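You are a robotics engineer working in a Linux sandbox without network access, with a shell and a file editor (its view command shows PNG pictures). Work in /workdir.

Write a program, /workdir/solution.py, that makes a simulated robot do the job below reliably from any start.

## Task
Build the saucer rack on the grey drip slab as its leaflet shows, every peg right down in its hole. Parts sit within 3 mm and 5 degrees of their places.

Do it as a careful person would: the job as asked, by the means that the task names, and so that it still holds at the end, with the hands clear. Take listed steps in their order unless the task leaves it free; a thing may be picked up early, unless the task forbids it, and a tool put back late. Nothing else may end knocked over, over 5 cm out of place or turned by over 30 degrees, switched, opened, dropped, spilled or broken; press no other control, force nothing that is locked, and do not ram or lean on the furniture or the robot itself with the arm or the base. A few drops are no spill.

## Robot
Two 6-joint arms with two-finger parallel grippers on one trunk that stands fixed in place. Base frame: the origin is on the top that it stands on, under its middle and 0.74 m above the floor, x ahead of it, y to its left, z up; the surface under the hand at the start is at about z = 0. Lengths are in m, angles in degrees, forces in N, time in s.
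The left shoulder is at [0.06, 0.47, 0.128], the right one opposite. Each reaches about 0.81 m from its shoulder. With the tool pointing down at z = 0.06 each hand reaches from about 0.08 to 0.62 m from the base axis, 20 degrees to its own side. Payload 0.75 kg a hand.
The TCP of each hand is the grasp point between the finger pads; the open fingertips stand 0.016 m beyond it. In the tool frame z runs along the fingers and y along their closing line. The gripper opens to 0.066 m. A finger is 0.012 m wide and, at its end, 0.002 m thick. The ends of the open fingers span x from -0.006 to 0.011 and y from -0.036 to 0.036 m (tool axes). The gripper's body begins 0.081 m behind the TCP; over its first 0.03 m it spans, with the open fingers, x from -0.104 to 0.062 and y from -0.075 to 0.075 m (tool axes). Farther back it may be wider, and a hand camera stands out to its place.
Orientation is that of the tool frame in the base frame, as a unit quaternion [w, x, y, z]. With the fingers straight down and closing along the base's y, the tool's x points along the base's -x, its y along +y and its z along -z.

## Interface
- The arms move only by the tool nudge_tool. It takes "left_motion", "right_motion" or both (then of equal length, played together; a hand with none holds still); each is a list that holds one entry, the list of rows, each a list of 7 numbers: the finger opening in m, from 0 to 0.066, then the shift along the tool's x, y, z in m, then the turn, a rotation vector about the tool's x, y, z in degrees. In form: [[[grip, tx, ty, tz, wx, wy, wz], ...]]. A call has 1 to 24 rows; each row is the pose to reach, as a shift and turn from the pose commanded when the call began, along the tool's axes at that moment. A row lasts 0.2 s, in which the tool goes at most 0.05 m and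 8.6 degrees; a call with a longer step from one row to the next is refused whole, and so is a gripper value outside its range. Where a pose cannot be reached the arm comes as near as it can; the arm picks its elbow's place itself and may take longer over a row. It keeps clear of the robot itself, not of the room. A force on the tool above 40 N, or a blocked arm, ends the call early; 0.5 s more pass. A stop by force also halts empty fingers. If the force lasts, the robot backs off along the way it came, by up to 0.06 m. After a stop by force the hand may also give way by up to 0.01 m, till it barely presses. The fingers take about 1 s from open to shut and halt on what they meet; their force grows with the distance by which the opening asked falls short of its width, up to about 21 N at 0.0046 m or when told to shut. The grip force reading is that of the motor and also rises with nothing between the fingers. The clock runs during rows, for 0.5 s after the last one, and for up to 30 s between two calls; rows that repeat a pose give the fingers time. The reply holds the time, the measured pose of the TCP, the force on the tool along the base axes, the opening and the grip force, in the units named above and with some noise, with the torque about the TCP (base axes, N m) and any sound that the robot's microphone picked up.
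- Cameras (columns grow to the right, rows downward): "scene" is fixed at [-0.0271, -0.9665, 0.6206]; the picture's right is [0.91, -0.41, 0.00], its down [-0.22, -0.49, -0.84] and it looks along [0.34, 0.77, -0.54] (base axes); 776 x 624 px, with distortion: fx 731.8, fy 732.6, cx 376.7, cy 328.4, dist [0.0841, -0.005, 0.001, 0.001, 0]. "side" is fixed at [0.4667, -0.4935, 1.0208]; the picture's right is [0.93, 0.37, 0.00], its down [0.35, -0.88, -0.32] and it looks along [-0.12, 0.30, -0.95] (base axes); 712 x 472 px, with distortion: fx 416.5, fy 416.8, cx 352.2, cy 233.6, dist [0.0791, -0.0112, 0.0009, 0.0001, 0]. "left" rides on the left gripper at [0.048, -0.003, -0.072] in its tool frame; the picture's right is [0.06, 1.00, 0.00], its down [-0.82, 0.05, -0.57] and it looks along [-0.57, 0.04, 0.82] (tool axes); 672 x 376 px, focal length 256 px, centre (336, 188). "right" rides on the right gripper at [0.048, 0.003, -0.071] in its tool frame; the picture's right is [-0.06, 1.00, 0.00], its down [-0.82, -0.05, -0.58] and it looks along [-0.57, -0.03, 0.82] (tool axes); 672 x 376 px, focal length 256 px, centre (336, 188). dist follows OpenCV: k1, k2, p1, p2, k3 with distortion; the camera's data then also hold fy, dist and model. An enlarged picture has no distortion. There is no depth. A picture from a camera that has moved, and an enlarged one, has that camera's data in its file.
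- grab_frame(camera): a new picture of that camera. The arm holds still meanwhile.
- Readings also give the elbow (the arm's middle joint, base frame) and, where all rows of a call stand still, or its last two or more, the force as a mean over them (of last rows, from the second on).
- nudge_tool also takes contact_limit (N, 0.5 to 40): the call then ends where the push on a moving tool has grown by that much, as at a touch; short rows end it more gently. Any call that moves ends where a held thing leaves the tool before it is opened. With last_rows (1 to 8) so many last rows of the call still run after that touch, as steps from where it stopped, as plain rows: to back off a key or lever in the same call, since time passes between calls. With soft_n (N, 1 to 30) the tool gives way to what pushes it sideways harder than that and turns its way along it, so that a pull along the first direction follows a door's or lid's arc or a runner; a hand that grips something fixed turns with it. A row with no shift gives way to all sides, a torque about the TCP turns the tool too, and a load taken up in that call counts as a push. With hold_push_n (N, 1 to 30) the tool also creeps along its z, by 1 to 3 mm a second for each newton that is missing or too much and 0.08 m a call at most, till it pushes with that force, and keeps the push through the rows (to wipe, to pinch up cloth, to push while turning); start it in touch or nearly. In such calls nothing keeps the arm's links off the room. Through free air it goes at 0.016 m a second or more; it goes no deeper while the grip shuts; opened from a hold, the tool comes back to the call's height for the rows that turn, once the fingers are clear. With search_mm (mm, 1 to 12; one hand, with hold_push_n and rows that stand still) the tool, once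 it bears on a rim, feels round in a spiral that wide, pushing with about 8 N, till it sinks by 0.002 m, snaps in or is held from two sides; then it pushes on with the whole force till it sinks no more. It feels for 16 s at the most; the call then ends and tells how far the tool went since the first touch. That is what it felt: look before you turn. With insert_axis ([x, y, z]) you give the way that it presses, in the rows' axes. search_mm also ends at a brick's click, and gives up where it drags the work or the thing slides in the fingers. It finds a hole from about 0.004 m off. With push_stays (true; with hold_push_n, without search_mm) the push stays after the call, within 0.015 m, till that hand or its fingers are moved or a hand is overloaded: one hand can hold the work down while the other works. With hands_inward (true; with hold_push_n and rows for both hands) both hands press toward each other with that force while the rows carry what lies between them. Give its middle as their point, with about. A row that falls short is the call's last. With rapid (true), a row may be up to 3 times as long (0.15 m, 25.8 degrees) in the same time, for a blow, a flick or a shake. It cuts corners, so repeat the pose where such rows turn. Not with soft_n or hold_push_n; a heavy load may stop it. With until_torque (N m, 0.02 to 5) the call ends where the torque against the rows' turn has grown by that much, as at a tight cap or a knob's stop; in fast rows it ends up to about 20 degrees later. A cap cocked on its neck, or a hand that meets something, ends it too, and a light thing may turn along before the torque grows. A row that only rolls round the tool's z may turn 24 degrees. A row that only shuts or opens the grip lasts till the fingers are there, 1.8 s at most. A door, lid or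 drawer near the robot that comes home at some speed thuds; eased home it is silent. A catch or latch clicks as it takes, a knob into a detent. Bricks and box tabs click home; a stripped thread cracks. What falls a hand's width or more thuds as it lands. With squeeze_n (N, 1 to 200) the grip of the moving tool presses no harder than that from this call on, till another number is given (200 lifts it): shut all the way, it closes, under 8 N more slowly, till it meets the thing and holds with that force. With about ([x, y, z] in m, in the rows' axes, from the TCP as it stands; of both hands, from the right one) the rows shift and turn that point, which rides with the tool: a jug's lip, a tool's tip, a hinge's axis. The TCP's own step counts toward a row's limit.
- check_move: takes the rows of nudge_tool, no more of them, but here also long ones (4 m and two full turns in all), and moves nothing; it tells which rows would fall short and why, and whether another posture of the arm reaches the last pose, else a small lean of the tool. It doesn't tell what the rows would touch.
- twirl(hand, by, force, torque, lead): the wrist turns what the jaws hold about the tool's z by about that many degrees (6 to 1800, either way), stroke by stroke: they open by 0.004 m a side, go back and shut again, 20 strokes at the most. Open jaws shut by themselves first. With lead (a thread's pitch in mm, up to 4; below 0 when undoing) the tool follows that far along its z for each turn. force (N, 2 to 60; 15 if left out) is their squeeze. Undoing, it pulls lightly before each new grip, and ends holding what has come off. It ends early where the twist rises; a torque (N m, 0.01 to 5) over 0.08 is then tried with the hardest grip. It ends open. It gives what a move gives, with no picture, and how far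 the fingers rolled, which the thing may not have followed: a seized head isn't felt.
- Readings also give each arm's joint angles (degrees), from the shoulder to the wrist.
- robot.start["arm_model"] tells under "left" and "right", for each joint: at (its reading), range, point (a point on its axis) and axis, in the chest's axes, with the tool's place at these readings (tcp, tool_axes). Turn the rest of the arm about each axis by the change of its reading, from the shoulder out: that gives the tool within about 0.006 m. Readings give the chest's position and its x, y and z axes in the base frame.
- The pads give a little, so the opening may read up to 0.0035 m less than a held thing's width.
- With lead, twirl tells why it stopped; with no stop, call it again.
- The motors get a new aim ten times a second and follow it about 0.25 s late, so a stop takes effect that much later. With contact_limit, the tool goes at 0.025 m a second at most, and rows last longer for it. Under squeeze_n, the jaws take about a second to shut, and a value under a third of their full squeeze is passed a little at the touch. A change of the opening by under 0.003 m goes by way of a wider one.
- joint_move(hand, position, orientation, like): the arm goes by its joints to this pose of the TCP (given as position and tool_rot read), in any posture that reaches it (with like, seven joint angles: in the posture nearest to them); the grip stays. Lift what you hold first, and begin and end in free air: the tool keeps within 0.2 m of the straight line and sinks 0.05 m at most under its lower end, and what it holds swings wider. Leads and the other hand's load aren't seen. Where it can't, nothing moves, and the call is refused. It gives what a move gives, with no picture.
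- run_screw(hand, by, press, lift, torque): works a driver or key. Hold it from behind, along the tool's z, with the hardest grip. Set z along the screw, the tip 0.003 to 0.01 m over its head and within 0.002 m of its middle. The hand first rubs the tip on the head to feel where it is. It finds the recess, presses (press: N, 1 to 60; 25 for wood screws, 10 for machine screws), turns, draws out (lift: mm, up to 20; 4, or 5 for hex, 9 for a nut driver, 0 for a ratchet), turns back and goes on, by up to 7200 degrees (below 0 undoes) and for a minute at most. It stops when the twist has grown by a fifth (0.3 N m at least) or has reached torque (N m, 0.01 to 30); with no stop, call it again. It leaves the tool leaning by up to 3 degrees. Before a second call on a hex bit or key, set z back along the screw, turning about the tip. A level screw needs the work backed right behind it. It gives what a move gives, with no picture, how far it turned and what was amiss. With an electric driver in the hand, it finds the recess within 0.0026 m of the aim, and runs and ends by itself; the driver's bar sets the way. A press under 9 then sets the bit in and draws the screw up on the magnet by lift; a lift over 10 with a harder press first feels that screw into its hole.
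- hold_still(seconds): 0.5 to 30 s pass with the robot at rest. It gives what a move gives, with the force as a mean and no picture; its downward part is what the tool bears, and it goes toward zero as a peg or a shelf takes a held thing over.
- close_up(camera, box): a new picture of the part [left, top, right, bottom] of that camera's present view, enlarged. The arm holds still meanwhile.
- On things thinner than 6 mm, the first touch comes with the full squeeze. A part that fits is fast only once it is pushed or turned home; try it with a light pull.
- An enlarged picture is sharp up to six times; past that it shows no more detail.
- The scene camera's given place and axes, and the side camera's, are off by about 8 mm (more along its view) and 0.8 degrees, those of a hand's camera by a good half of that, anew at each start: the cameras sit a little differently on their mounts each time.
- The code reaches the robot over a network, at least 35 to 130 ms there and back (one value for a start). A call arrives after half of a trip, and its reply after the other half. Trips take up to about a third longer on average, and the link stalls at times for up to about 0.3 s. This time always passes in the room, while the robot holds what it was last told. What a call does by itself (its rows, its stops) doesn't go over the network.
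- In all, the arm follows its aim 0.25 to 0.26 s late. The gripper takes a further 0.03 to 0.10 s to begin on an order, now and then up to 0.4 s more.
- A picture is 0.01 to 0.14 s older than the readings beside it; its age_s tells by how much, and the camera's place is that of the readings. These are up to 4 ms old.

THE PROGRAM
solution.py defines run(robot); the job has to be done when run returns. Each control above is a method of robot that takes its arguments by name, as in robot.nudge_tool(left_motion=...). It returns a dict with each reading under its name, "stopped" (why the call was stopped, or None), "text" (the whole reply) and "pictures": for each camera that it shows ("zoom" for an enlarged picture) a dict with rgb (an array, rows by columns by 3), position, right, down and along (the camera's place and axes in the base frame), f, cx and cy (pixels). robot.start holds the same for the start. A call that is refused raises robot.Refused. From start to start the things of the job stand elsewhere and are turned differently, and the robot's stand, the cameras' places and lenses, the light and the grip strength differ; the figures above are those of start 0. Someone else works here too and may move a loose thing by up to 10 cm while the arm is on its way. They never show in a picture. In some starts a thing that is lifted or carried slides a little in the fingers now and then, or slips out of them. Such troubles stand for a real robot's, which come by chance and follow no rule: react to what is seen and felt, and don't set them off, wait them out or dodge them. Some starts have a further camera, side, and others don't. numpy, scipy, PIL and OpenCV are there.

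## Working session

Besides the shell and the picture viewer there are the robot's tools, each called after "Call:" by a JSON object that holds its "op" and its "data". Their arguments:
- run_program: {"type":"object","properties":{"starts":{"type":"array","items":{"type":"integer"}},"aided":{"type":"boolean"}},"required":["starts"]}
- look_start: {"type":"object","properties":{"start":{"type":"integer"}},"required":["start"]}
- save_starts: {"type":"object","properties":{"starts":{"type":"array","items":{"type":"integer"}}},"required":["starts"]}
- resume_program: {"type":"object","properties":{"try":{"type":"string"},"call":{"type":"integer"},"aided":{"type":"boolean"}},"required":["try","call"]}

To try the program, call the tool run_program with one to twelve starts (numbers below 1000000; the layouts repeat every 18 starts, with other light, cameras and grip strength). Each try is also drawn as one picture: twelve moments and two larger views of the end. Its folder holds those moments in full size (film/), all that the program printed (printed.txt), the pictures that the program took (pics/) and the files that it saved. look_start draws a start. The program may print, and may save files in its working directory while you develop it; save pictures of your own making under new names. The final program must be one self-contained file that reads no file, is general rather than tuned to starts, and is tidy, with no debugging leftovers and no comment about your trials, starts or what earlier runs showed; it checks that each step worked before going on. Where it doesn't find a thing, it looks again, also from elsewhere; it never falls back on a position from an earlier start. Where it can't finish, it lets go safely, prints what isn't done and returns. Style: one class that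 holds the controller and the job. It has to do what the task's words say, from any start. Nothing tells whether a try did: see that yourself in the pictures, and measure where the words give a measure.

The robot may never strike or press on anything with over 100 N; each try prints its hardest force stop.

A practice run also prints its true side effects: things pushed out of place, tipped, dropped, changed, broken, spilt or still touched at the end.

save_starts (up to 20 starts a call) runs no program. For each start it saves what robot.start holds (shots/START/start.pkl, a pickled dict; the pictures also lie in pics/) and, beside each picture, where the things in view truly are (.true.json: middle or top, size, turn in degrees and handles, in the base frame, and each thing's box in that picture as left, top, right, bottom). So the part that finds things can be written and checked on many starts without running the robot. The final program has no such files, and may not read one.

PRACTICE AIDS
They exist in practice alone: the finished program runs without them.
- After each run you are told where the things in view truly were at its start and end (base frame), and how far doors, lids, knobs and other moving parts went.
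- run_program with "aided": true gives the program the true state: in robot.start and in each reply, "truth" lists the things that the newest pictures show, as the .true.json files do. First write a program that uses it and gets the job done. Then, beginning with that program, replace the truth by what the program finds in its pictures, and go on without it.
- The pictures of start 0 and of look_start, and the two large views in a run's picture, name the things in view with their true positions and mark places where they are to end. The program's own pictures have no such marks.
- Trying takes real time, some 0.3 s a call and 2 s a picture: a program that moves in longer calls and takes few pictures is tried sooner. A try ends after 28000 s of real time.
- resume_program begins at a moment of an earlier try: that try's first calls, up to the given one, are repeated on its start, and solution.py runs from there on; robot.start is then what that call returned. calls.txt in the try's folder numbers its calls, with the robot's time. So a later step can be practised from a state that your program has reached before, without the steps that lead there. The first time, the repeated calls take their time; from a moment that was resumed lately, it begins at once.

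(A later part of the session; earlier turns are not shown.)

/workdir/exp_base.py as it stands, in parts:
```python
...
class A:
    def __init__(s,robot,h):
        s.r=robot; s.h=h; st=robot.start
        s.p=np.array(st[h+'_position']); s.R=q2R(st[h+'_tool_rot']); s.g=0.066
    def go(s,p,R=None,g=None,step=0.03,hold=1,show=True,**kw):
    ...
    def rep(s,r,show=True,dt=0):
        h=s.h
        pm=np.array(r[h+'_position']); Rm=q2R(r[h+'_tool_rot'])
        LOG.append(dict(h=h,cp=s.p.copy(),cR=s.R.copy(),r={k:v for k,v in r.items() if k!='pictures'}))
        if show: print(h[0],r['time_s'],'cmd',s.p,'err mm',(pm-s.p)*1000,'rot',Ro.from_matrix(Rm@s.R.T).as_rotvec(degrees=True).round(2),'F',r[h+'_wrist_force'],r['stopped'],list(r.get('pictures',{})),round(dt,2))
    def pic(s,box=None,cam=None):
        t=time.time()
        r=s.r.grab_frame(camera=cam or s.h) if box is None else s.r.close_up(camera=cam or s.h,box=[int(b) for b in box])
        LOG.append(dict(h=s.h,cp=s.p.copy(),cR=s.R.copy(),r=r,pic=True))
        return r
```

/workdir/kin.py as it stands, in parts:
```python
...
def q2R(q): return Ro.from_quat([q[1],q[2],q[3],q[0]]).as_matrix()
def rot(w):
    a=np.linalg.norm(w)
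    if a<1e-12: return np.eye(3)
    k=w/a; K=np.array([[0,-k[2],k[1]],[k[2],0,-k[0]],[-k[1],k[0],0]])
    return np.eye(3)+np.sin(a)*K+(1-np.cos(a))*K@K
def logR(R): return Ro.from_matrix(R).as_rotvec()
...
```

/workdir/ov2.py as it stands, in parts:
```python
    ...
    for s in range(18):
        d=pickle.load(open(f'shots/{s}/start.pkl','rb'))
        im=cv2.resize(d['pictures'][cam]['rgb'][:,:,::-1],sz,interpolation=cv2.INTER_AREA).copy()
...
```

View /workdir/pics/t.png

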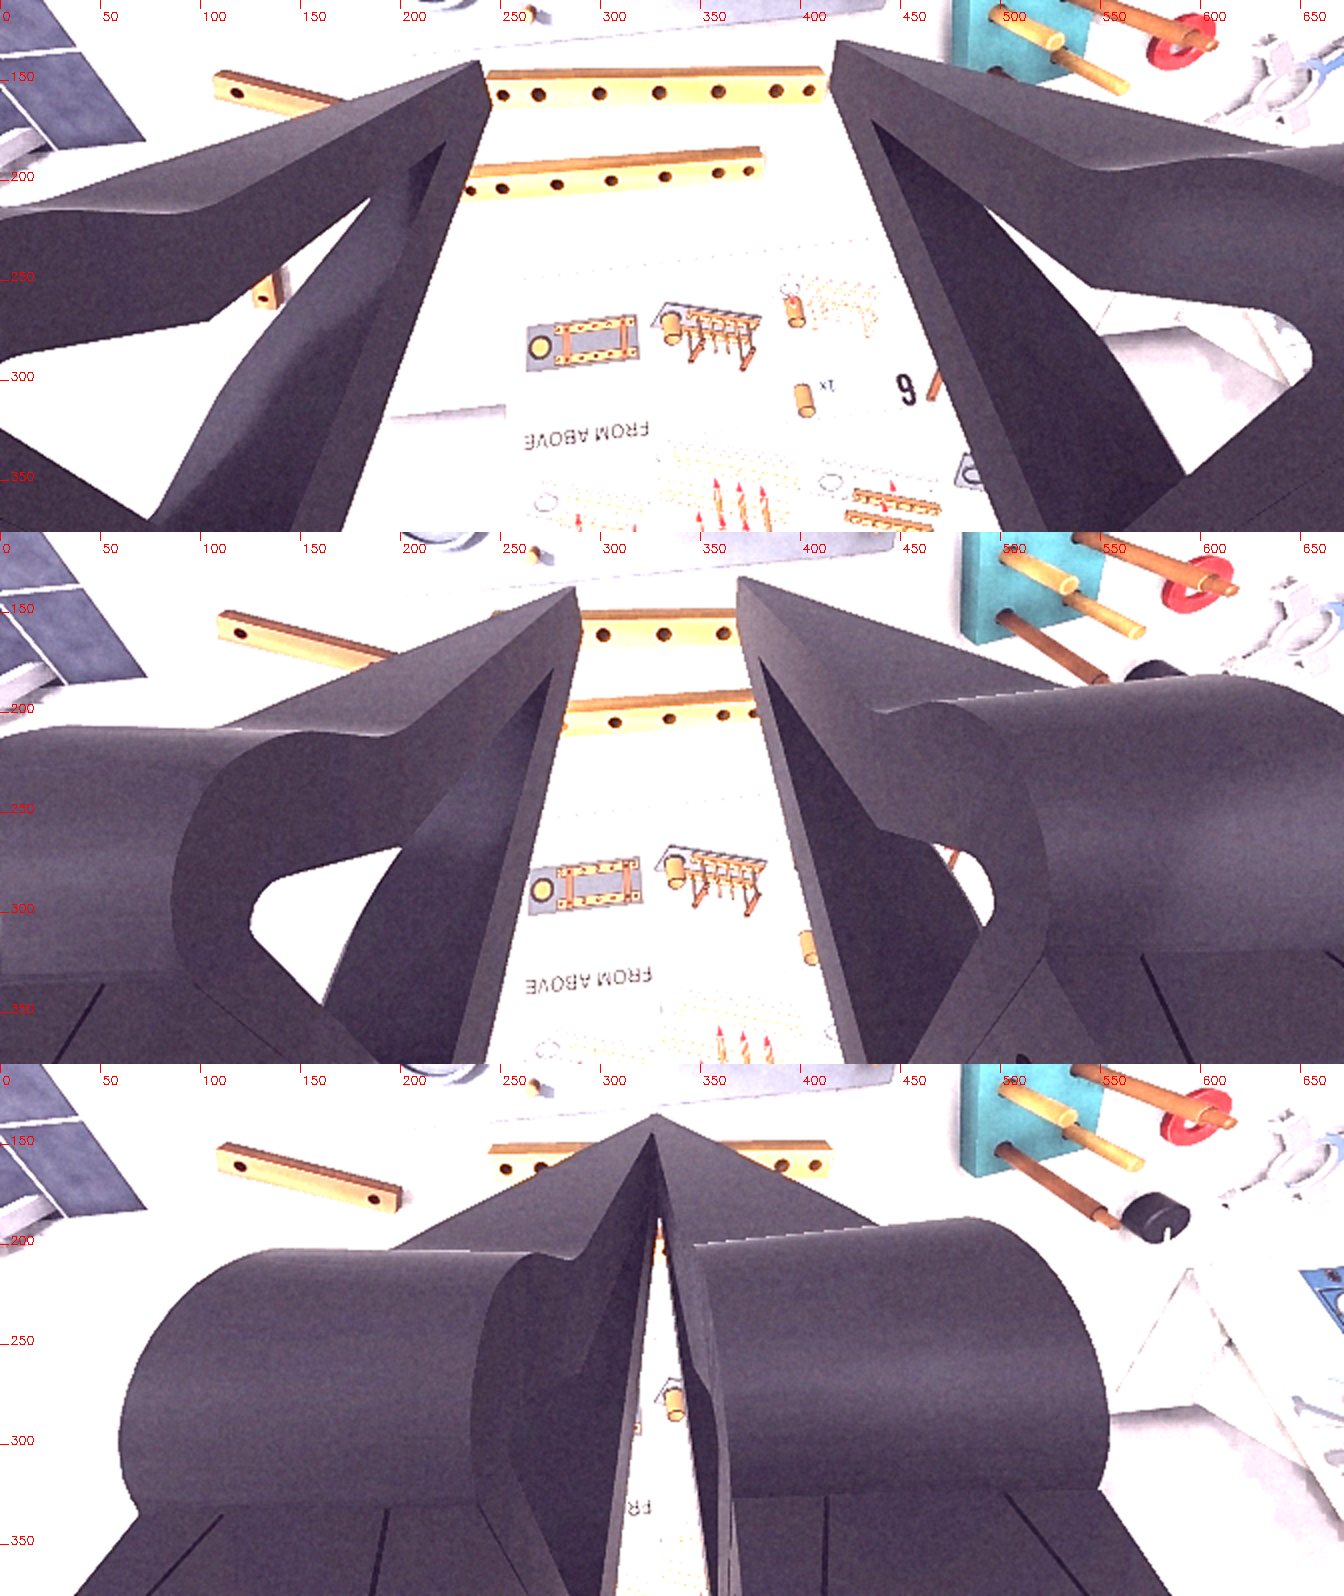

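```bash
cd /workdir; cat > vis.py <<'EOF'
import numpy as np, cv2
from types import SimpleNamespace as NS
from kin import rot, logR, q2R, Ro
WOOD,SLAB,TEAL,HOLE,DARK=range(5)
def pose(p=(0,0,0),R=None):
    T=np.eye(4); T[:3,3]=p
    if R is not None: T[:3,:3]=R
    return T
def inv(T):
    return pose(-T[:3,:3].T@T[:3,3],T[:3,:3].T)
def app(T,P): return np.asarray(P)@T[:3,:3].T+T[:3,3]
def twist(x): return pose(x[:3],rot(np.asarray(x[3:],float)))
def untwist(T): return np.r_[T[:3,3],logR(T[:3,:3])]
def flat(x,y,yaw,z=0): return pose((x,y,z),rot(np.array([0,0,yaw])))
def white_of(rgb):
    x=rgb.reshape(-1,3)[::5].astype(float); y=x.sum(1); return np.median(x[y>=np.percentile(y,75)],0)
def cam_pose(pic):
    U,_,V=np.linalg.svd(np.array([pic['right'],pic['down'],pic['along']]).T)
    return pose(pic['position'],U@V)
def make_view(pic,white):
    x=cv2.GaussianBlur(pic['rgb'].astype(np.float32),(0,0),0.7)/np.float32(white)
    ch=np.dstack([x[...,0]-x[...,2],x[...,1]-x[...,0],x.mean(2)])
    return NS(ch=ch,f=pic['f'],c=np.array([pic['cx'],pic['cy']])-0.5,T=cam_pose(pic),rgb=pic['rgb'],size=np.array(x.shape[1::-1]))
def project(v,P): return v.c+v.f*P[...,:2]/np.maximum(P[...,2:],1e-3)
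def find_edges(v,u,n,kind,reach):
    """offset along n of the best edge of the kind, and its weight"""
    m=int(np.ceil(reach))+4
    t=np.arange(-m,m+1,dtype=np.float32)
    tan=n[:,::-1]*[1,-1]
    S=0
    span=np.where(kind==SLAB,3.0,np.where(kind==HOLE,0.4,1.0))[:,None]
    for k in (-1,0,1):
        g=((u+k*span*tan)[:,None]+t[None,:,None]*n[:,None]).astype(np.float32)
        S=S+cv2.remap(v.ch,g[...,0],g[...,1],cv2.INTER_LINEAR,borderMode=cv2.BORDER_REPLICATE)/3
    warm,teal,lum=S[...,0],S[...,1],S[...,2]
    k=kind[:,None]
    sig=np.select([k==WOOD,k==SLAB,k==TEAL],[warm/0.10,-warm/0.06,teal/0.07],-lum/0.12)
    g=sig[:,2:-4]-sig[:,4:-2]
    gs=sig[:,1:-5]-sig[:,5:-1]
    g=np.where(k==SLAB,(g+gs)/2,g)
    wi,wo=warm[:,:-6]/lum[:,:-6],warm[:,6:]/lum[:,6:]
    ok=np.select([k==WOOD,k==SLAB,k==TEAL,k==HOLE],
                 [(wi>0.15)&(wo<0.6*wi),(wi<-0.06)&(wo>-0.07)&(wo<0.12)&(lum[:,:-6]>0.36)&(teal[:,:-6]<0.06),(teal[:,:-6]>0.12*lum[:,:-6])&(wo<0.15),wo>0.2],
                 (lum[:,:-6]<0.5)&(wi<0.1))
    tt=t[3:-3]
    peak=np.zeros_like(g,bool); peak[:,1:-1]=(g[:,1:-1]>=g[:,:-2])&(g[:,1:-1]>g[:,2:])
    score=np.where(peak&ok,np.minimum(g,1.5+0.1*g),0)*np.exp(-0.5*(tt/reach)**2)
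    i=np.clip(score.argmax(1),1,len(tt)-2); r=np.arange(len(u))
    a,b,c=g[r,i-1],g[r,i],g[r,i+1]
    off=tt[i]+np.clip(0.5*(a-c)/np.minimum(a-2*b+c,-1e-6),-.5,.5)
    w=np.where((score[r,i]>0)&(b>0.25),np.minimum(b,1.0),0)
    return off,w
def box_outline(eye,lo,hi,kind,step):
    """silhouette samples of an axis-aligned box"""
    lo,hi=np.array(lo,float),np.array(hi,float); out=[]
    for a in range(3):
        b,c=(a+1)%3,(a+2)%3
        n=max(2,int((hi[a]-lo[a])/step))
        for sb in (-1,1):
            for sc in (-1,1):
                pb,pc=(hi if sb>0 else lo)[b],(hi if sc>0 else lo)[c]
                if ((eye[b]-pb)*sb>0)==((eye[c]-pc)*sc>0): continue
                P=np.zeros((n,3)); P[:,a]=lo[a]+0.002+(np.arange(n)+.5)/n*(hi[a]-lo[a]-0.004); P[:,b]=pb; P[:,c]=pc
                T=np.zeros((n,3)); T[:,a]=1
                O=np.zeros((n,3)); O[:,b]=sb; O[:,c]=sc
                out.append((P,T,O,np.full(n,kind)))
    return out
def circle(c,r,n,kind,keep=None):
    a=(np.arange(n)+.5)*2*np.pi/n
    O=np.c_[np.cos(a),np.sin(a),np.zeros(n)]
    if keep is not None: O=O[keep(O)]
    return (c+r*O,np.c_[-O[:,1],O[:,0],O[:,2]],O,np.full(len(O),kind))
def rod_outline(eye,x,y,z0,z1,r,ch0,ch1,step,kind=WOOD,ends=(True,True)):
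    """silhouette of an upright rod with chamfered ends"""
    d=eye[:2]-[x,y]; D=max(np.linalg.norm(d),1e-9); d=d/D; out=[]
    if D>r*1.05:
        n=max(2,int((z1-z0)/step))
        for s in (-1,1):
            o=np.r_[d*r/D+s*np.array([-d[1],d[0]])*np.sqrt(1-(r/D)**2),0]
            z=z0+ch0+(np.arange(n)+.5)/n*(z1-z0-ch0-ch1)
            out.append((np.c_[np.full(n,x),np.full(n,y),z]+r*o,np.tile([0,0,1.],(n,1)),np.tile(o,(n,1)),np.full(n,kind)))
    n=max(16,int(2*np.pi*r/step))
    for z,ch,s,on in ((z0,ch0,-1,ends[0]),(z1,ch1,1,ends[1])):
        if not on: continue
        for rr,zz,n1,n2 in ((r,z-s*ch,(1,0),(1,s) if ch else (0,s)),)+(((r-ch,z,(1,s),(0,s)),) if ch else ()):
            P,T,O,K=circle(np.array([x,y,zz]),rr,n,kind)
            e=eye-P; er=(e*O).sum(1)
            m=((er*n1[0]+e[:,2]*n1[1])>0)!=((er*n2[0]+e[:,2]*n2[1])>0)
            O=O*(n1[0]+n2[0])+[0,0,n1[1]+n2[1]]
            out.append((P[m],T[m],O[m],K[m]))
    return out
def join(parts): return tuple(np.concatenate(x) for x in zip(*parts))
def hits_box(eye,P,lo,hi):
    d=P-eye; d=np.where(np.abs(d)<1e-9,1e-9,d)
    a,b=(np.array(lo)-eye)/d,(np.array(hi)-eye)/d
    t0,t1=np.minimum(a,b).max(1),np.maximum(a,b).min(1)
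    return (t0<t1)&(t0<1)&(t1>0)
def hits_rod(eye,P,x,y,z0,z1,r):
    d=P-eye; e=eye[:2]-[x,y]
    a=(d[:,:2]**2).sum(1)+1e-18; b=d[:,:2]@e; disc=b*b-a*(e@e-r*r)
    s=np.sqrt(np.maximum(disc,0)); dz=np.where(np.abs(d[:,2])<1e-9,1e-9,d[:,2])
    za,zb=(z0-eye[2])/dz,(z1-eye[2])/dz
    t0=np.maximum((-b-s)/a,np.minimum(za,zb)); t1=np.minimum((-b+s)/a,np.maximum(za,zb))
    return (disc>0)&(t0<t1)&(t0<1)&(t1>0)
def image_normals(v,P,T,O):
    u=project(v,P); t=project(v,P+1e-4*T)-u; o=project(v,P+1e-4*O)-u
    n=t[:,::-1]*[1,-1]; n/=np.linalg.norm(n,axis=1)[:,None]+1e-12
    return u,n*np.where((n*o).sum(1)<0,-1,1)[:,None]
def draw(v,items,scale=2):
    im=cv2.resize(v.rgb[:,:,::-1],None,fx=scale,fy=scale,interpolation=cv2.INTER_CUBIC).copy()
    for u,col in items:
        for p in u: cv2.circle(im,tuple(np.clip((p+.5)*scale*16-8,-1e6,1e6).astype(int).tolist()),12,col,-1,cv2.LINE_AA,4)
    return im
EOF
cat > fing.py <<'EOF'
from vis import *
import pickle
from scipy.optimize import least_squares
V=[]
def mount(d,h):
    return inv(pose(d[h+'_position'],q2R(d[h+'_tool_rot'])))@cam_pose(d['pictures'][h])
M={h:[] for h in('left','right')}
for s in range(18):
    d=pickle.load(open(f'shots/{s}/start.pkl','rb'))
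    for h in M:
        M[h].append(mount(d,h)); p=d['pictures'][h]
        V.append(NS(v=make_view(p,white_of(p['rgb'])),h=h,g=0.066,k=len(V)))
for h in M:
    M[h]=pose(np.mean([m[:3,3] for m in M[h]],0),Ro.from_matrix([m[:3,:3] for m in M[h]]).mean().as_matrix()); print(h,M[h],logR(M[h][:3,:3]))
L=pickle.load(open('runs/003_start0/log.pkl','rb'))
P=[e['r']['pictures']['right'] for e in L if e.get('pic')]
V.append(NS(v=make_view(P[1],white_of(P[1]['rgb'])),h='right',g=0.03,k=1))
g0=np.array([6,1.5,16, 13,19,-25, 6,0,16, -6,0,16, -30,3,-30.])/1000
def edges(g,gap,n=(24,6,24)):
    A2,C,A,B,D=g.reshape(5,3); out=[]
    for s in (-1,1):
        for (a,b,o,lo,hi),k in zip(((A2,C,(1,1,0),.03,.55),(A,B,(0,-1,1),.2,.8),(B,D,(-1,-1,0),.05,.8)),n):
            t=np.linspace(lo,hi,k)[:,None]; m=np.array([1,s,1])
            out.append(((a+t*(b-a)+[0,gap/2,0])*m,np.tile((b-a)*m/np.linalg.norm(b-a),(k,1)),np.tile(o*m,(k,1)),np.full(k,DARK)))
    return join(out)
def incam(e,g,x):
    X=inv(pose(x[:3])@M[e.h]@pose(R=rot(x[3:]))); P,T,O,K=edges(g,e.g)
    return app(X,P),T@X[:3,:3].T,O@X[:3,:3].T,K
X=np.zeros((36,6))
for e in V[:36]:
    best=[]
    for dx in np.arange(-.009,.0091,.0015):
     for dy in np.arange(-.009,.0091,.0015):
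      for dz in np.arange(-.009,.0091,.003):
        P,T,O,K=incam(e,g0,np.array([dx,dy,dz,0,0,0])) if not best else (P0-np.array([dx,dy,dz])@M[e.h][:3,:3],T,O,K)
        if not best: P0=P+np.array([dx,dy,dz])@M[e.h][:3,:3]
        u,n=image_normals(e.v,P,T,O)
        f=lambda u:np.clip(e.v.ch[np.clip(u[:,1].astype(int),0,375),np.clip(u[:,0].astype(int),0,671),2],.3,.55)
        best.append(((f(u+6*n)-f(u-6*n)).sum()+(f(u+3*n)-f(u-3*n)).sum(),dx,dy,dz))
    X[e.k,:3]=max(best)[1:]
g=g0.copy(); free=[0,1,3,4,6,7,9,10,12,13]
for reach in (12,8,5,3,2,2):
    for e in V:
        P,T,O,K=incam(e,g,X[e.k]); u,n=image_normals(e.v,P,T,O); off,w=find_edges(e.v,u,n,K,reach)
        e.m=(u+off[:,None]*n,n,w*((u>5)&(u<e.v.size-5)).all(1))
    def res(z):
        gg=g.copy(); gg[free]=z[:10]; gg[6]=gg[0]; XX=z[10:].reshape(-1,6)
        r=[((project(e.v,incam(e,gg,XX[e.k])[0])-e.m[0])*e.m[1]).sum(1)*e.m[2]*(3 if e.g<.06 else 1) for e in V]
        return np.concatenate(r+[(XX/[.003,.003,.003,.005,.005,.005]).ravel()*.3,(z[:10]-g0[free])*30])
    from scipy.sparse import lil_matrix
    S=lil_matrix((len(V)*108+216+10,226),dtype=int); S[:,:10]=1
    for i,e in enumerate(V): S[i*108:i*108+108,10+6*e.k:16+6*e.k]=1
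    for i in range(216): S[len(V)*108+i,10+i]=1
    o=least_squares(res,np.r_[g[free],X.ravel()],loss='soft_l1',f_scale=.5,jac_sparsity=S,x_scale=.001,max_nfev=25,tr_options=dict(atol=1e-10,btol=1e-10,maxiter=2000))
    g[free]=o.x[:10]; g[6]=g[0]; X=o.x[10:].reshape(-1,6)
    print(reach,np.median(np.abs(o.fun)),g*1000)
print(np.c_[X[:,:3]*1000,np.degrees(X[:,3:])].round(2)[:12]); print(X[:,:3].std(0)*1000,np.degrees(X[:,3:].std(0)),X.mean(0))
cv2.imwrite('pics/t.png',np.vstack([np.hstack([draw(e.v,[(project(e.v,incam(e,g,X[e.k])[0]),(0,255,0))],1)[100:] for e in pair]) for pair in ((V[1],V[36]),(V[9],V[15]),(V[4],V[27]))]))
pickle.dump((g,X,M),open('fing.pkl','wb'))
EOF
time python3 fing.py
```

```text
left [[ 0.0599 -0.8169 -0.5737  0.0475]
 [ 0.9982  0.0492  0.0342 -0.0028]
 [ 0.0003 -0.5747  0.8184 -0.0714]
 [ 0.      0.      0.      1.    ]] [-0.4896 -0.4615  1.4594]
right [[-0.0603 -0.8167 -0.5739  0.0475]
 [ 0.9982 -0.0493 -0.0347  0.0028]
 [ 0.0001 -0.575   0.8182 -0.0713]
 [ 0.      0.      0.      1.    ]] [-0.4688 -0.4981  1.5749]
12 0.08182715085958336 [  7.4885   2.5106  16.      15.9412  20.372  -25.       7.4885  -0.2881  16.      -1.8177   0.0664  16.     -17.6447   5.1612 -30.    ]
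8 0.06500602749736856 [  7.172    2.7436  16.      15.8553  19.1901 -25.       7.172   -0.0737  16.      -2.4354  -0.0937  16.     -19.1361   4.5768 -30.    ]
5 0.053449149894087375 [  7.1551   2.8144  16.      15.8998  19.0893 -25.       7.1551  -0.078   16.      -2.4131  -0.1094  16.     -19.1242   4.5711 -30.    ]
3 0.05219003289527839 [  7.1595   2.8159  16.      15.8976  19.1056 -25.       7.1595  -0.0789  16.      -2.399   -0.1131  16.     -19.1277   4.5724 -30.    ]
2 0.05098315500604943 [  7.1508   2.8244  16.      15.8984  19.0952 -25.       7.1508  -0.0768  16.      -2.4019  -0.1118  16.     -19.1237   4.5699 -30.    ]
2 0.050610244742240046 [  7.149    2.8314  16.      15.8991  19.0946 -25.       7.149   -0.0771  16.      -2.3992  -0.1126  16.     -19.1255   4.5706 -30.    ]
[[ 0.14  0.2   3.32  0.15 -0.03 -0.16]
 [-1.71  2.91 -1.34 -0.06 -0.19 -0.08]
 [ 0.42 -4.69 -1.51  0.55 -0.06  0.26]
 [ 0.12  2.96 -4.93 -0.07 -0.76 -0.06]
 [-0.26 -1.53 -1.66 -0.11  0.34 -0.33]
 [ 2.79  1.16  2.97 -0.08 -0.33 -0.03]
 [ 3.64 -1.95 -5.22 -0.11 -0.13  0.03]
 [-0.04 -0.77 -1.29 -0.32 -0.22  0.06]
 [ 3.06 -3.3  -0.12  0.22  0.04  0.57]
 [ 4.14 -1.06 -9.49  0.15 -0.27 -0.14]
 [ 3.26  1.57 -2.46  0.09  0.2  -0.3 ]
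 [ 7.68 -3.54  0.3  -0.27 -0.02 -0.01]]
[3.0754 2.0775 4.3964] [0.2887 0.3576 0.2775] [ 0.     -0.0005 -0.0013 -0.0002  0.0011  0.0007]
real	0m15.592s
user	0m14.425s
sys	0m0.389s
```

View /workdir/pics/t.png

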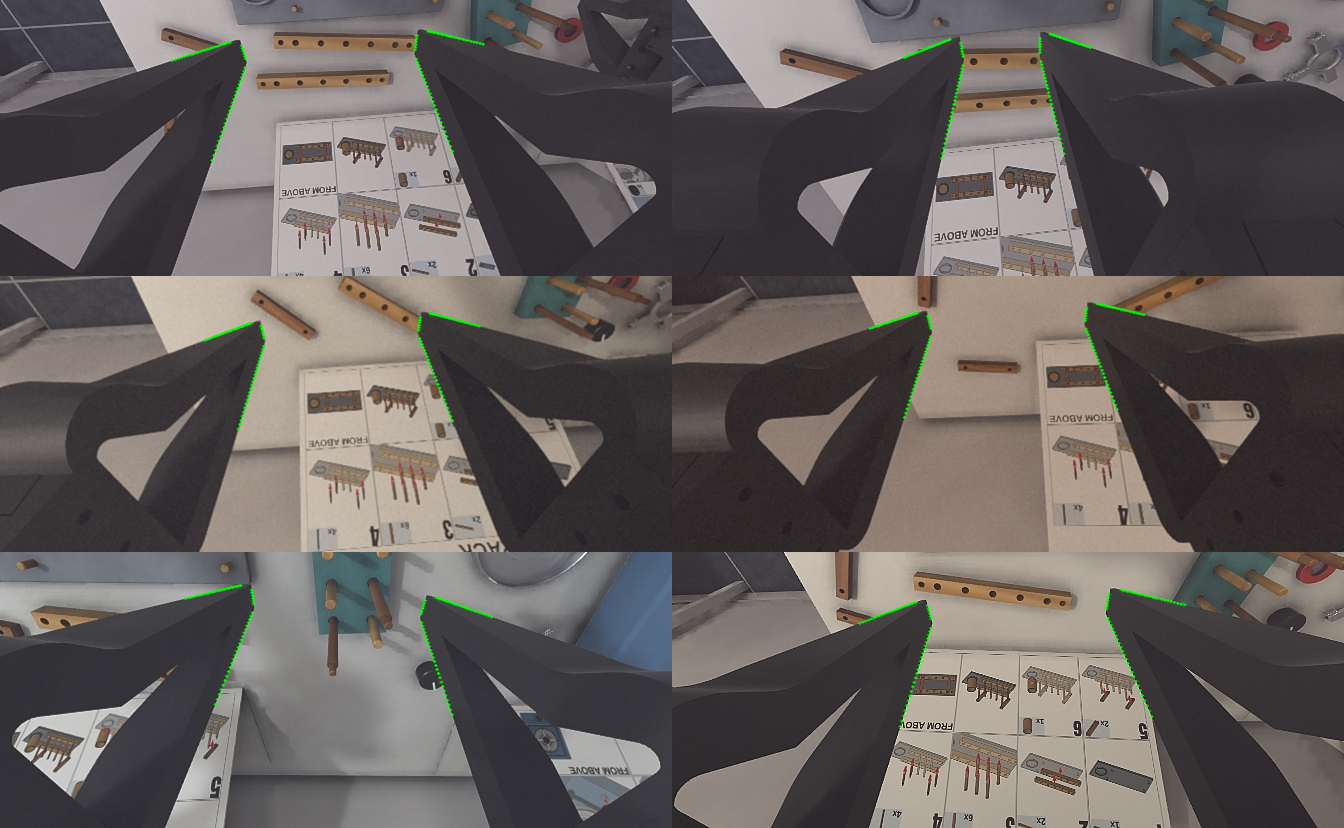

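```bash
cd /workdir
cat > ba.py <<'EOF'
from vis import *
import pickle,sys,time
from scipy.optimize import least_squares, minimize
G=dict(slabL=158,slabW=62,slabH=12,bev=1,px0=-141,px1=65,py=40,pr=4,pH=26,pch=1,rx=116,ro=32,rH=18,
       rL=114,rW=11,rZ=18,h1=40,h2=80,h3=103,hr=5.3,er=4.6,bL=54,bW=9,bZ=12,bh=40,br=4.2,
       hL=106,hW=40,hZ=22,pitch=44,pr2=5,sZ=76,ch=1,tZ=118,tS=106,tr=3.5,cr=27,cZ=80)
def outline(name,eye,G,step=0.004):
    g=NS(**{k:v/1000 for k,v in G.items()})
    if name=='slab':
        o=box_outline(eye,(-g.slabL,-g.slabW,g.bev),(g.slabL,g.slabW,g.slabH-g.bev),SLAB,0.0061)
        for x in (g.px0,g.px1):
            for y in(-g.py,g.py): o+=rod_outline(eye,x,y,g.slabH,g.pH,g.pr,0,g.pch,0.0031)
    if name=='rail':
        o=box_outline(eye,(-g.rL,-g.rW,0),(g.rL,g.rW,g.rZ),WOOD,0.0051)
        for x in (0,g.h1,-g.h1,g.h2,-g.h2): o.append(circle(np.array([x,0,g.rZ]),g.hr,12,HOLE))
        for x in (g.h3,-g.h3): o.append(circle(np.array([x,0,g.rZ]),g.er,12,HOLE))
    if name=='bar':
        o=box_outline(eye,(-g.bL,-g.bW,0),(g.bL,g.bW,g.bZ),WOOD,0.0051)
        for x in (g.bh,-g.bh): o.append(circle(np.array([x,0,g.bZ]),g.br,12,HOLE))
    if name=='cup': o=rod_outline(eye,0,0,0,g.cZ,g.cr,0,0,0.0051)
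    if name=='holder':
        o=box_outline(eye,(-g.hL,-g.hW,0),(g.hL,g.hW,g.hZ),TEAL,0.0061)
        for i,j,tall in PEGS:
            x,y=i*g.pitch,j*g.pitch/2
            if tall: o+=rod_outline(eye,x,y,g.hZ+.003,g.tS,g.pr2,0,0,0.0077,ends=(0,0))+rod_outline(eye,x,y,g.tS,g.tZ,g.tr,0,g.ch,0.0051,ends=(0,1))
            else: o+=rod_outline(eye,x,y,g.hZ+.003,g.sZ,g.pr2,0,g.ch,0.0077,ends=(0,1))
    return join(o)
PEGS=[(-2,-1,0),(-1,-1,1),(0,-1,0),(1,-1,0),(2,-1,1),(-2,1,0),(-1,1,1),(0,1,0),(1,1,1),(2,1,0)]
def solids(name):
    e=0.0006
    if name=='slab': return [],[(x,y,.012,.026-e,.004-e) for x in(-.141,.065) for y in (-.04,.04)]
    if name=='rail': return [((-.114+e,-.011+e,0),(.114-e,.011-e,.018-e))],[]
    if name=='bar': return [((-.054+e,-.009+e,0),(.054-e,.009-e,.012-e))],[]
    if name=='cup': return [],[(0,0,0,.079,.026)]
    if name=='holder': return [((-.105,-.039,0),(.105,.039,.021))],[(i*.044,j*.022,.02,.116 if t else .075,.0044) for i,j,t in PEGS]
fg,FX,FM=pickle.load(open('fing.pkl','rb'))
def finger_mask(v,Mt,gap):
    m=np.zeros(v.size[::-1],np.uint8)
    hulls=([(7.2,-.1,16),(7.2,2.9,16),(-2.4,-.1,16),(-2.4,2.9,16),(16,19.2,-25),(16,4,-25),(-19.2,4.5,-30),(-19,20,-30),(-28,6.5,-50)],
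           [(16,4,-25),(16,23,-25),(22,5,-33),(22,24,-33),(27,6,-42),(27,26,-42),(25,7,-52),(25,26,-52),(-28,6.5,-50),(-19.2,4.5,-30),(-10,7,-65),(-10,26,-65)])
    for s in(-1,1):
        for h in hulls:
            P=app(inv(Mt),(np.array(h)/1000+[0,gap/2,0])*[1,s,1])
            cv2.fillConvexPoly(m,cv2.convexHull(np.clip(project(v,P),-9000,9000).astype(np.int32)),1)
    return cv2.dilate(m,np.ones((11,11),np.uint8))
def visible(v,Tc,objs,k,G):
    name,T=objs[k]; X=inv(Tc)@T
    P,Tn,O,K=outline(name,inv(X)[:3,3],G)
    Pc=app(X,P); u,n=image_normals(v,Pc,Tn@X[:3,:3].T,O@X[:3,:3].T)
    ok=(Pc[:,2]>.03)&((u>4)&(u<v.size-5)).all(1)
    ui=np.clip(u,0,v.size-1).astype(int); ok&=v.mask[ui[:,1],ui[:,0]]==0
    for n2,T2 in objs:
        Y=inv(T2)@Tc; e=Y[:3,3]; Q=app(Y,Pc); B,Rr=solids(n2)
        for b in B: ok&=~hits_box(e,Q,*b)
        for r in Rr: ok&=~hits_rod(e,Q,*r)
    return P[ok],u[ok],n[ok],K[ok],Tn[ok],O[ok]
def fit_cam(v,Tc,objs,G,reaches):
    for reach in reaches:
        W=[];U=[];N=[];w=[]
        for k in range(len(objs)):
            P,u,n,K=visible(v,Tc,objs,k,G)[:4]
            if not len(P): continue
            off,ww=find_edges(v,u,n,K,reach); W.append(app(objs[k][1],P)); U.append(u+off[:,None]*n); N.append(n); w.append(ww*np.where(K==SLAB,.4,1))
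        W,U,N,w=map(np.concatenate,(W,U,N,w))
        f=lambda x:np.r_[((project(v,app(inv(Tc@twist(x)),W))-U)*N).sum(1)*w,x*[50,50,50,5,5,5]]
        o=least_squares(f,np.zeros(6),loss='cauchy',f_scale=max(.4,reach/6),x_scale=[.001]*3+[.005]*3); Tc=Tc@twist(o.x)
    r=o.fun[:-6][w>0]/w[w>0]
    return Tc,(np.abs(r)<1).sum(),len(w),np.median(np.abs(r)),o.jac.T@o.jac
d=np.radians
OBJ=[('slab',flat(.281,-.2,d(-90))),('rail',flat(.382,-.193,d(85))),('rail',flat(.45,-.235,d(88))),('bar',flat(.372,-.426,d(66))),('bar',flat(.498,-.522,d(-20))),('cup',flat(.153,-.276,0)),('holder',flat(.301,.04,d(12)))]
def load(run,Mt):
    L=pickle.load(open(run+'/log.pkl','rb')); V=[]; last=None; white=None
    for e in L:
        if 'start' in e or e['h']!='right': continue
        if not e.get('pic'): last=e; continue
        p=list(e['r']['pictures'].values())[0]
        if p['rgb'].shape[0]!=376: continue
        if white is None: white=white_of(p['rgb'])
        v=make_view(p,white); v.mask=finger_mask(v,Mt,last['r']['right_finger_gap']); v.e=last; V.append(v)
    return V
Mt=pose(FX[1,:3])@FM['right']@pose(R=rot(FX[1,3:]))
if __name__=='__main__':
    V=load('runs/003_start0',Mt)+load('runs/004_start0',Mt)
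    t=time.time()
    for i,v in enumerate(V):
        T0=v.T@inv(FM['right'])@Mt; best=None
        s=v.f/256.5
        for x in ([0,0,0],)+tuple(a*np.eye(3)[k] for k in(0,1) for a in(.05,-.05)):
            try: r=fit_cam(v,pose(T0[:3,3],rot(np.array(x,float))@T0[:3,:3]),OBJ,G,[20*s,14*s,9*s,6*s,4*s,3,2])
            except ValueError: continue
            if best is None or r[1]>best[1]: best=r
            if best[1]>.6*best[2]: break
        if best is None: v.Tc=None; continue
        v.Tc=best[0]; v.q=best[1]/best[2]
        if i%4==0: print(i,round(v.f),best[1:3],round(best[3],2),((v.Tc[:3,3]-T0[:3,3])*1000).round(1),np.degrees(logR(v.Tc[:3,:3]@T0[:3,:3].T)).round(2))
    print(time.time()-t)
    pickle.dump([(v.Tc,getattr(v,'q',0)) for v in V],open('cams.pkl','wb'))
    ims=[]
    for i in (0,1,3,6):
        v=V[i]; im=draw(v,[(visible(v,v.Tc,OBJ,k,G)[1],(0,255,0)) for k in range(7)],1)
        c,_=cv2.findContours(v.mask,cv2.RETR_LIST,cv2.CHAIN_APPROX_SIMPLE); cv2.drawContours(im,c,-1,(0,0,255)); ims.append(im)
    cv2.imwrite('pics/t.png',np.vstack([np.hstack(ims[:2]),np.hstack(ims[2:])]))
EOF
time python3 ba.py
```

```text
0 256 (np.int64(686), 783) 0.31 [-3.4  0.4  5. ] [ 4.11  2.85 -0.74]
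4 256 (np.int64(586), 661) 0.24 [-0.6  1.5  7.1] [ 4.22  2.52 -2.52]
8 256 (np.int64(593), 644) 0.23 [ 0.6 -0.4  7.6] [ 4.59  2.24 -2.27]
12 689 (np.int64(77), 132) 0.13 [-8.8 -1.5  4.6] [ 4.51 -1.37 -1.95]
16 567 (np.int64(70), 90) 0.24 [6.7 2.4 3.8] [ 3.81  0.45 -3.49]
24 256 (np.int64(107), 162) 0.26 [-3.4  4.3  9.3] [ 3.5   3.38 -1.92]
28 256 (np.int64(247), 351) 0.38 [-6.4  3.8  7.4] [ 3.63  3.51 -0.98]
32 256 (np.int64(513), 642) 0.35 [-3.4  0.6  4.1] [ 3.52  3.97 -1.69]
36 256 (np.int64(434), 542) 0.4 [-4.5 -0.5 -1.6] [ 4.26  2.82 -2.18]
40 256 (np.int64(194), 265) 0.42 [  1.3 -16.4   5.6] [ 7.99  0.8  -1.5 ]
44 256 (np.int64(227), 284) 0.45 [ 1.4 -4.3  8. ] [ 5.45 -0.8  -2.62]
48 256 (np.int64(497), 614) 0.3 [-1.9 -0.6  3.2] [ 4.71  2.32 -1.67]
52 256 (np.int64(478), 588) 0.3 [-2.7  0.5  2.9] [ 4.64  2.27 -2.06]
56 256 (np.int64(196), 266) 0.27 [-2.4  3.7  5.5] [ 4.44  1.85 -2.44]
60 256 (np.int64(216), 279) 0.42 [2.1 3.5 7.9] [ 4.36  2.22 -2.65]
64 256 (np.int64(231), 282) 0.37 [-1.3  0.9  4.8] [ 5.2   0.36 -3.03]
68 256 (np.int64(232), 280) 0.28 [-1.7  1.2  5.6] [ 5.26  0.52 -3.02]
72 256 (np.int64(233), 287) 0.32 [-1.4  1.2  5.1] [ 5.18  0.49 -3.03]
76 256 (np.int64(233), 278) 0.31 [-1.6  0.8  5.3] [ 5.3   0.46 -3.02]
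80 256 (np.int64(238), 301) 0.37 [-2.2  1.8  4.6] [ 5.05  0.31 -2.94]
84 256 (np.int64(223), 270) 0.34 [-2.   1.2  4.9] [ 5.16  0.37 -3.08]
88 256 (np.int64(229), 274) 0.31 [-1.5  1.2  5.2] [ 5.23  0.42 -3.07]
92 256 (np.int64(231), 275) 0.29 [-1.8  0.9  5.2] [ 5.23  0.48 -3.06]
13.506129503250122
real	0m15.548s
user	0m14.731s
sys	0m0.629s
```

View /workdir/pics/t.png

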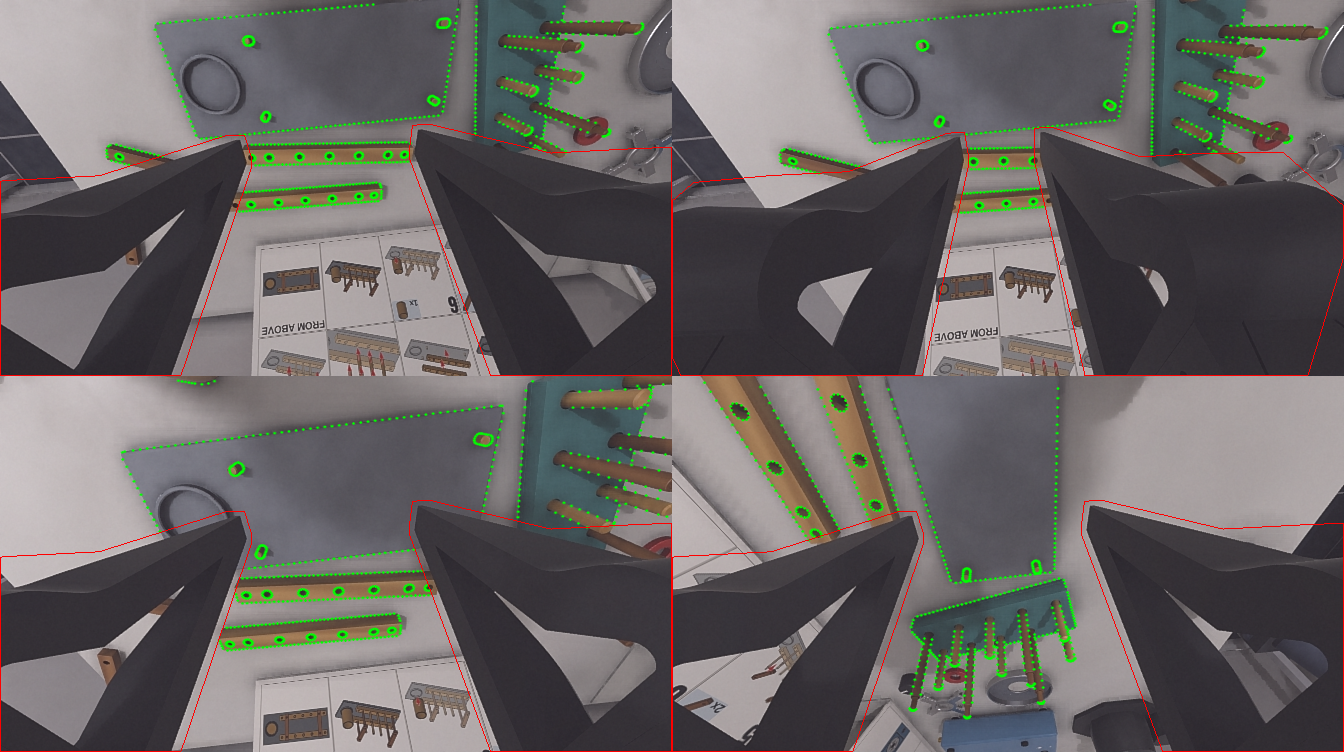

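```bash
cd /workdir; cat > ba2.py <<'EOF'
from ba import *
import ba
V=load('runs/003_start0',Mt)+load('runs/004_start0',Mt)
C=pickle.load(open('cams.pkl','rb'))
for v,(T,q) in zip(V,C): v.Tc=T; v.q=q
V=[v for v in V if v.Tc is not None and v.q>.5]; print(len(V))
keys=['slabL','slabW','slabH','bev','px0','px1','py','pr','pH','rL','rW','rZ','h1','h2','h3','hr','er','bL','bW','bh','br','hL','hW','hZ','pitch','pr2','sZ','tZ','tr','cr','cZ']
G0=dict(G)
def vis_idx(v,Tc,objs,k,G):
    name,T=objs[k]; X=inv(Tc)@T
    P=outline(name,inv(X)[:3,3],G)[0]; Pv,u,n,K=visible(v,Tc,objs,k,G)[:4]
    idx=[np.abs(P-p).sum(1).argmin() for p in Pv]
    return np.array(idx,int),P,u,n,K,X
bias=np.zeros(5); fs=0
for it in range(6):
    n=len(keys)+6+3*len(OBJ)+6*len(V); H=np.zeros((n,n)); b=np.zeros(n); allr=[]
    o0=len(keys)+6; c0=o0+3*len(OBJ)
    for i,v in enumerate(V):
        v.H=np.zeros((6,6))
        for k,(name,T) in enumerate(OBJ):
            idx,P,u,nn,K,X=vis_idx(v,v.Tc,OBJ,k,G)
            if len(idx)<3: continue
            off,w=find_edges(v,u,nn,K,3 if it<3 else 2); r=off-bias[K]
            w=w*np.where(K==SLAB,.4,1)/(1+(r/.5)**2)
            allr.append(np.c_[r,K,w][w>0])
            Pc=app(X,P[idx]); z=Pc[:,2:]
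            gP=v.f/z*np.c_[nn,-(nn*Pc[:,:2]).sum(1)/z[:,0]]
            Jm=np.zeros((len(idx),n))
            Jm[:,c0+6*i:c0+6*i+6]=-np.c_[gP,np.cross(Pc,gP)]
            gO=gP@X[:3,:3]; Jm[:,o0+3*k:o0+3*k+3]=np.c_[gO[:,:2],np.cross(P[idx],gO)[:,2]]
            for j,key in enumerate(keys):
                G2=dict(G); G2[key]+=1e-4; P2=outline(name,inv(X)[:3,3],G2)[0]
                if len(P2)==len(P): Jm[:,j]=((P2-P)[idx]*gO).sum(1)/1e-4
            Jm[np.arange(len(idx)),len(keys)+K]=1
            Jm[:,len(keys)+5]=((u-v.c)*nn).sum(1)
            H+=Jm.T@(Jm*w[:,None])/.09; b+=Jm.T@(w*r)/.09
            Jc=Jm[:,c0+6*i:c0+6*i+6]; v.H+=Jc.T@(Jc*w[:,None])/.09
    for j,key in enumerate(keys):
        s=.01 if key in('rL',) else 1.; H[j,j]+=1/s**2; b[j]+=(G0[key]-G[key])/s**2
    H[o0:o0+3,o0:o0+3]+=np.eye(3)*1e14
    H[len(keys)+5,len(keys)+5]+=1/float(sys.argv[1])**2
    H+=np.eye(n)*1e-1; H[c0:,c0:]+=np.eye(6*len(V))*1e3
    x=np.linalg.solve(H,b)
    for j,key in enumerate(keys): G[key]+=x[j]
    bias+=x[len(keys):len(keys)+5]; fs+=x[len(keys)+5]
    for v in V: v.f*=1+x[len(keys)+5]
    for k in range(len(OBJ)): OBJ[k]=(OBJ[k][0],OBJ[k][1]@flat(*x[o0+3*k:o0+3*k+3]))
    for i,v in enumerate(V): v.Tc=v.Tc@twist(x[c0+6*i:c0+6*i+6])
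    A=np.concatenate(allr); print(it,[round(float(np.median(np.abs(A[A[:,1]==k,0]))),3) for k in range(4)],bias,fs)
print({k:round(float(G[k]),2) for k in keys})
for nme,T in OBJ: print(nme,T[:2,3],np.degrees(np.arctan2(T[1,0],T[0,0])))
pickle.dump([dict(Tc=v.Tc,H=v.H,T=v.T,e=v.e,f=v.f) for v in V],open('cams2.pkl','wb'))
EOF
time python3 ba2.py 0.01; python3 ba2.py 1e-7 | tail -9 | head -2
```

```text
92
0 [0.296, 0.575, 0.633, 0.183] [-0.2116 -0.022  -0.3909 -0.224   0.    ] 0.00021032610454600528
1 [0.121, 0.132, 0.169, 0.083] [-0.2189 -0.1342 -0.4525 -0.2214  0.    ] 0.0003853930669641659
2 [0.107, 0.126, 0.147, 0.082] [-0.212  -0.1461 -0.4627 -0.2241  0.    ] 0.0003625372859457044
3 [0.101, 0.124, 0.145, 0.082] [-0.2046 -0.1853 -0.4555 -0.2291  0.    ] 0.00032990831597958615
4 [0.1, 0.127, 0.146, 0.082] [-0.2044 -0.1749 -0.4551 -0.2287  0.    ] 0.000337011571979206
5 [0.099, 0.126, 0.144, 0.081] [-0.2018 -0.1982 -0.4517 -0.231   0.    ] 0.00032277362725599096
{'slabL': 157.75, 'slabW': 61.65, 'slabH': 12.37, 'bev': 2.31, 'px0': -138.97, 'px1': 66.77, 'py': 39.98, 'pr': 3.9, 'pH': 25.76, 'rL': 114.01, 'rW': 11.12, 'rZ': 17.7, 'h1': 40.02, 'h2': 80.02, 'h3': 103.04, 'hr': 5.48, 'er': 4.67, 'bL': 53.71, 'bW': 8.55, 'bh': 39.91, 'br': 3.98, 'hL': 106.07, 'hW': 39.85, 'hZ': 21.73, 'pitch': 44.05, 'pr2': 4.94, 'sZ': 75.15, 'tZ': 117.46, 'tr': 2.95, 'cr': 26.98, 'cZ': 78.91}
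slab [ 0.281 -0.2  ] -90.0
rail [ 0.3823 -0.1927] 84.6759018133676
rail [ 0.4498 -0.2346] 87.72298470156156
bar [ 0.372  -0.4263] 65.65945552960515
bar [ 0.4982 -0.5226] -20.530485158478772
cup [ 0.1525 -0.2757] -1.979154527869554e-06
holder [0.301  0.0402] 11.82240174468705
5 [0.099, 0.128, 0.144, 0.081] [-0.2029 -0.193  -0.4452 -0.2297  0.    ] 1.8308647934356567e-10
{'slabL': 157.74, 'slabW': 61.64, 'slabH': 12.37, 'bev': 2.31, 'px0': -138.96, 'px1': 66.77, 'py': 39.97, 'pr': 3.9, 'pH': 25.76, 'rL': 114.01, 'rW': 11.12, 'rZ': 17.69, 'h1': 40.01, 'h2': 80.02, 'h3': 103.04, 'hr': 5.48, 'er': 4.67, 'bL': 53.71, 'bW': 8.55, 'bh': 39.91, 'br': 3.98, 'hL': 106.07, 'hW': 39.85, 'hZ': 21.71, 'pitch': 44.05, 'pr2': 4.94, 'sZ': 75.13, 'tZ': 117.44, 'tr': 2.95, 'cr': 26.97, 'cZ': 78.9}
real	0m55.920s
user	1m49.242s
sys	0m0.522s
```

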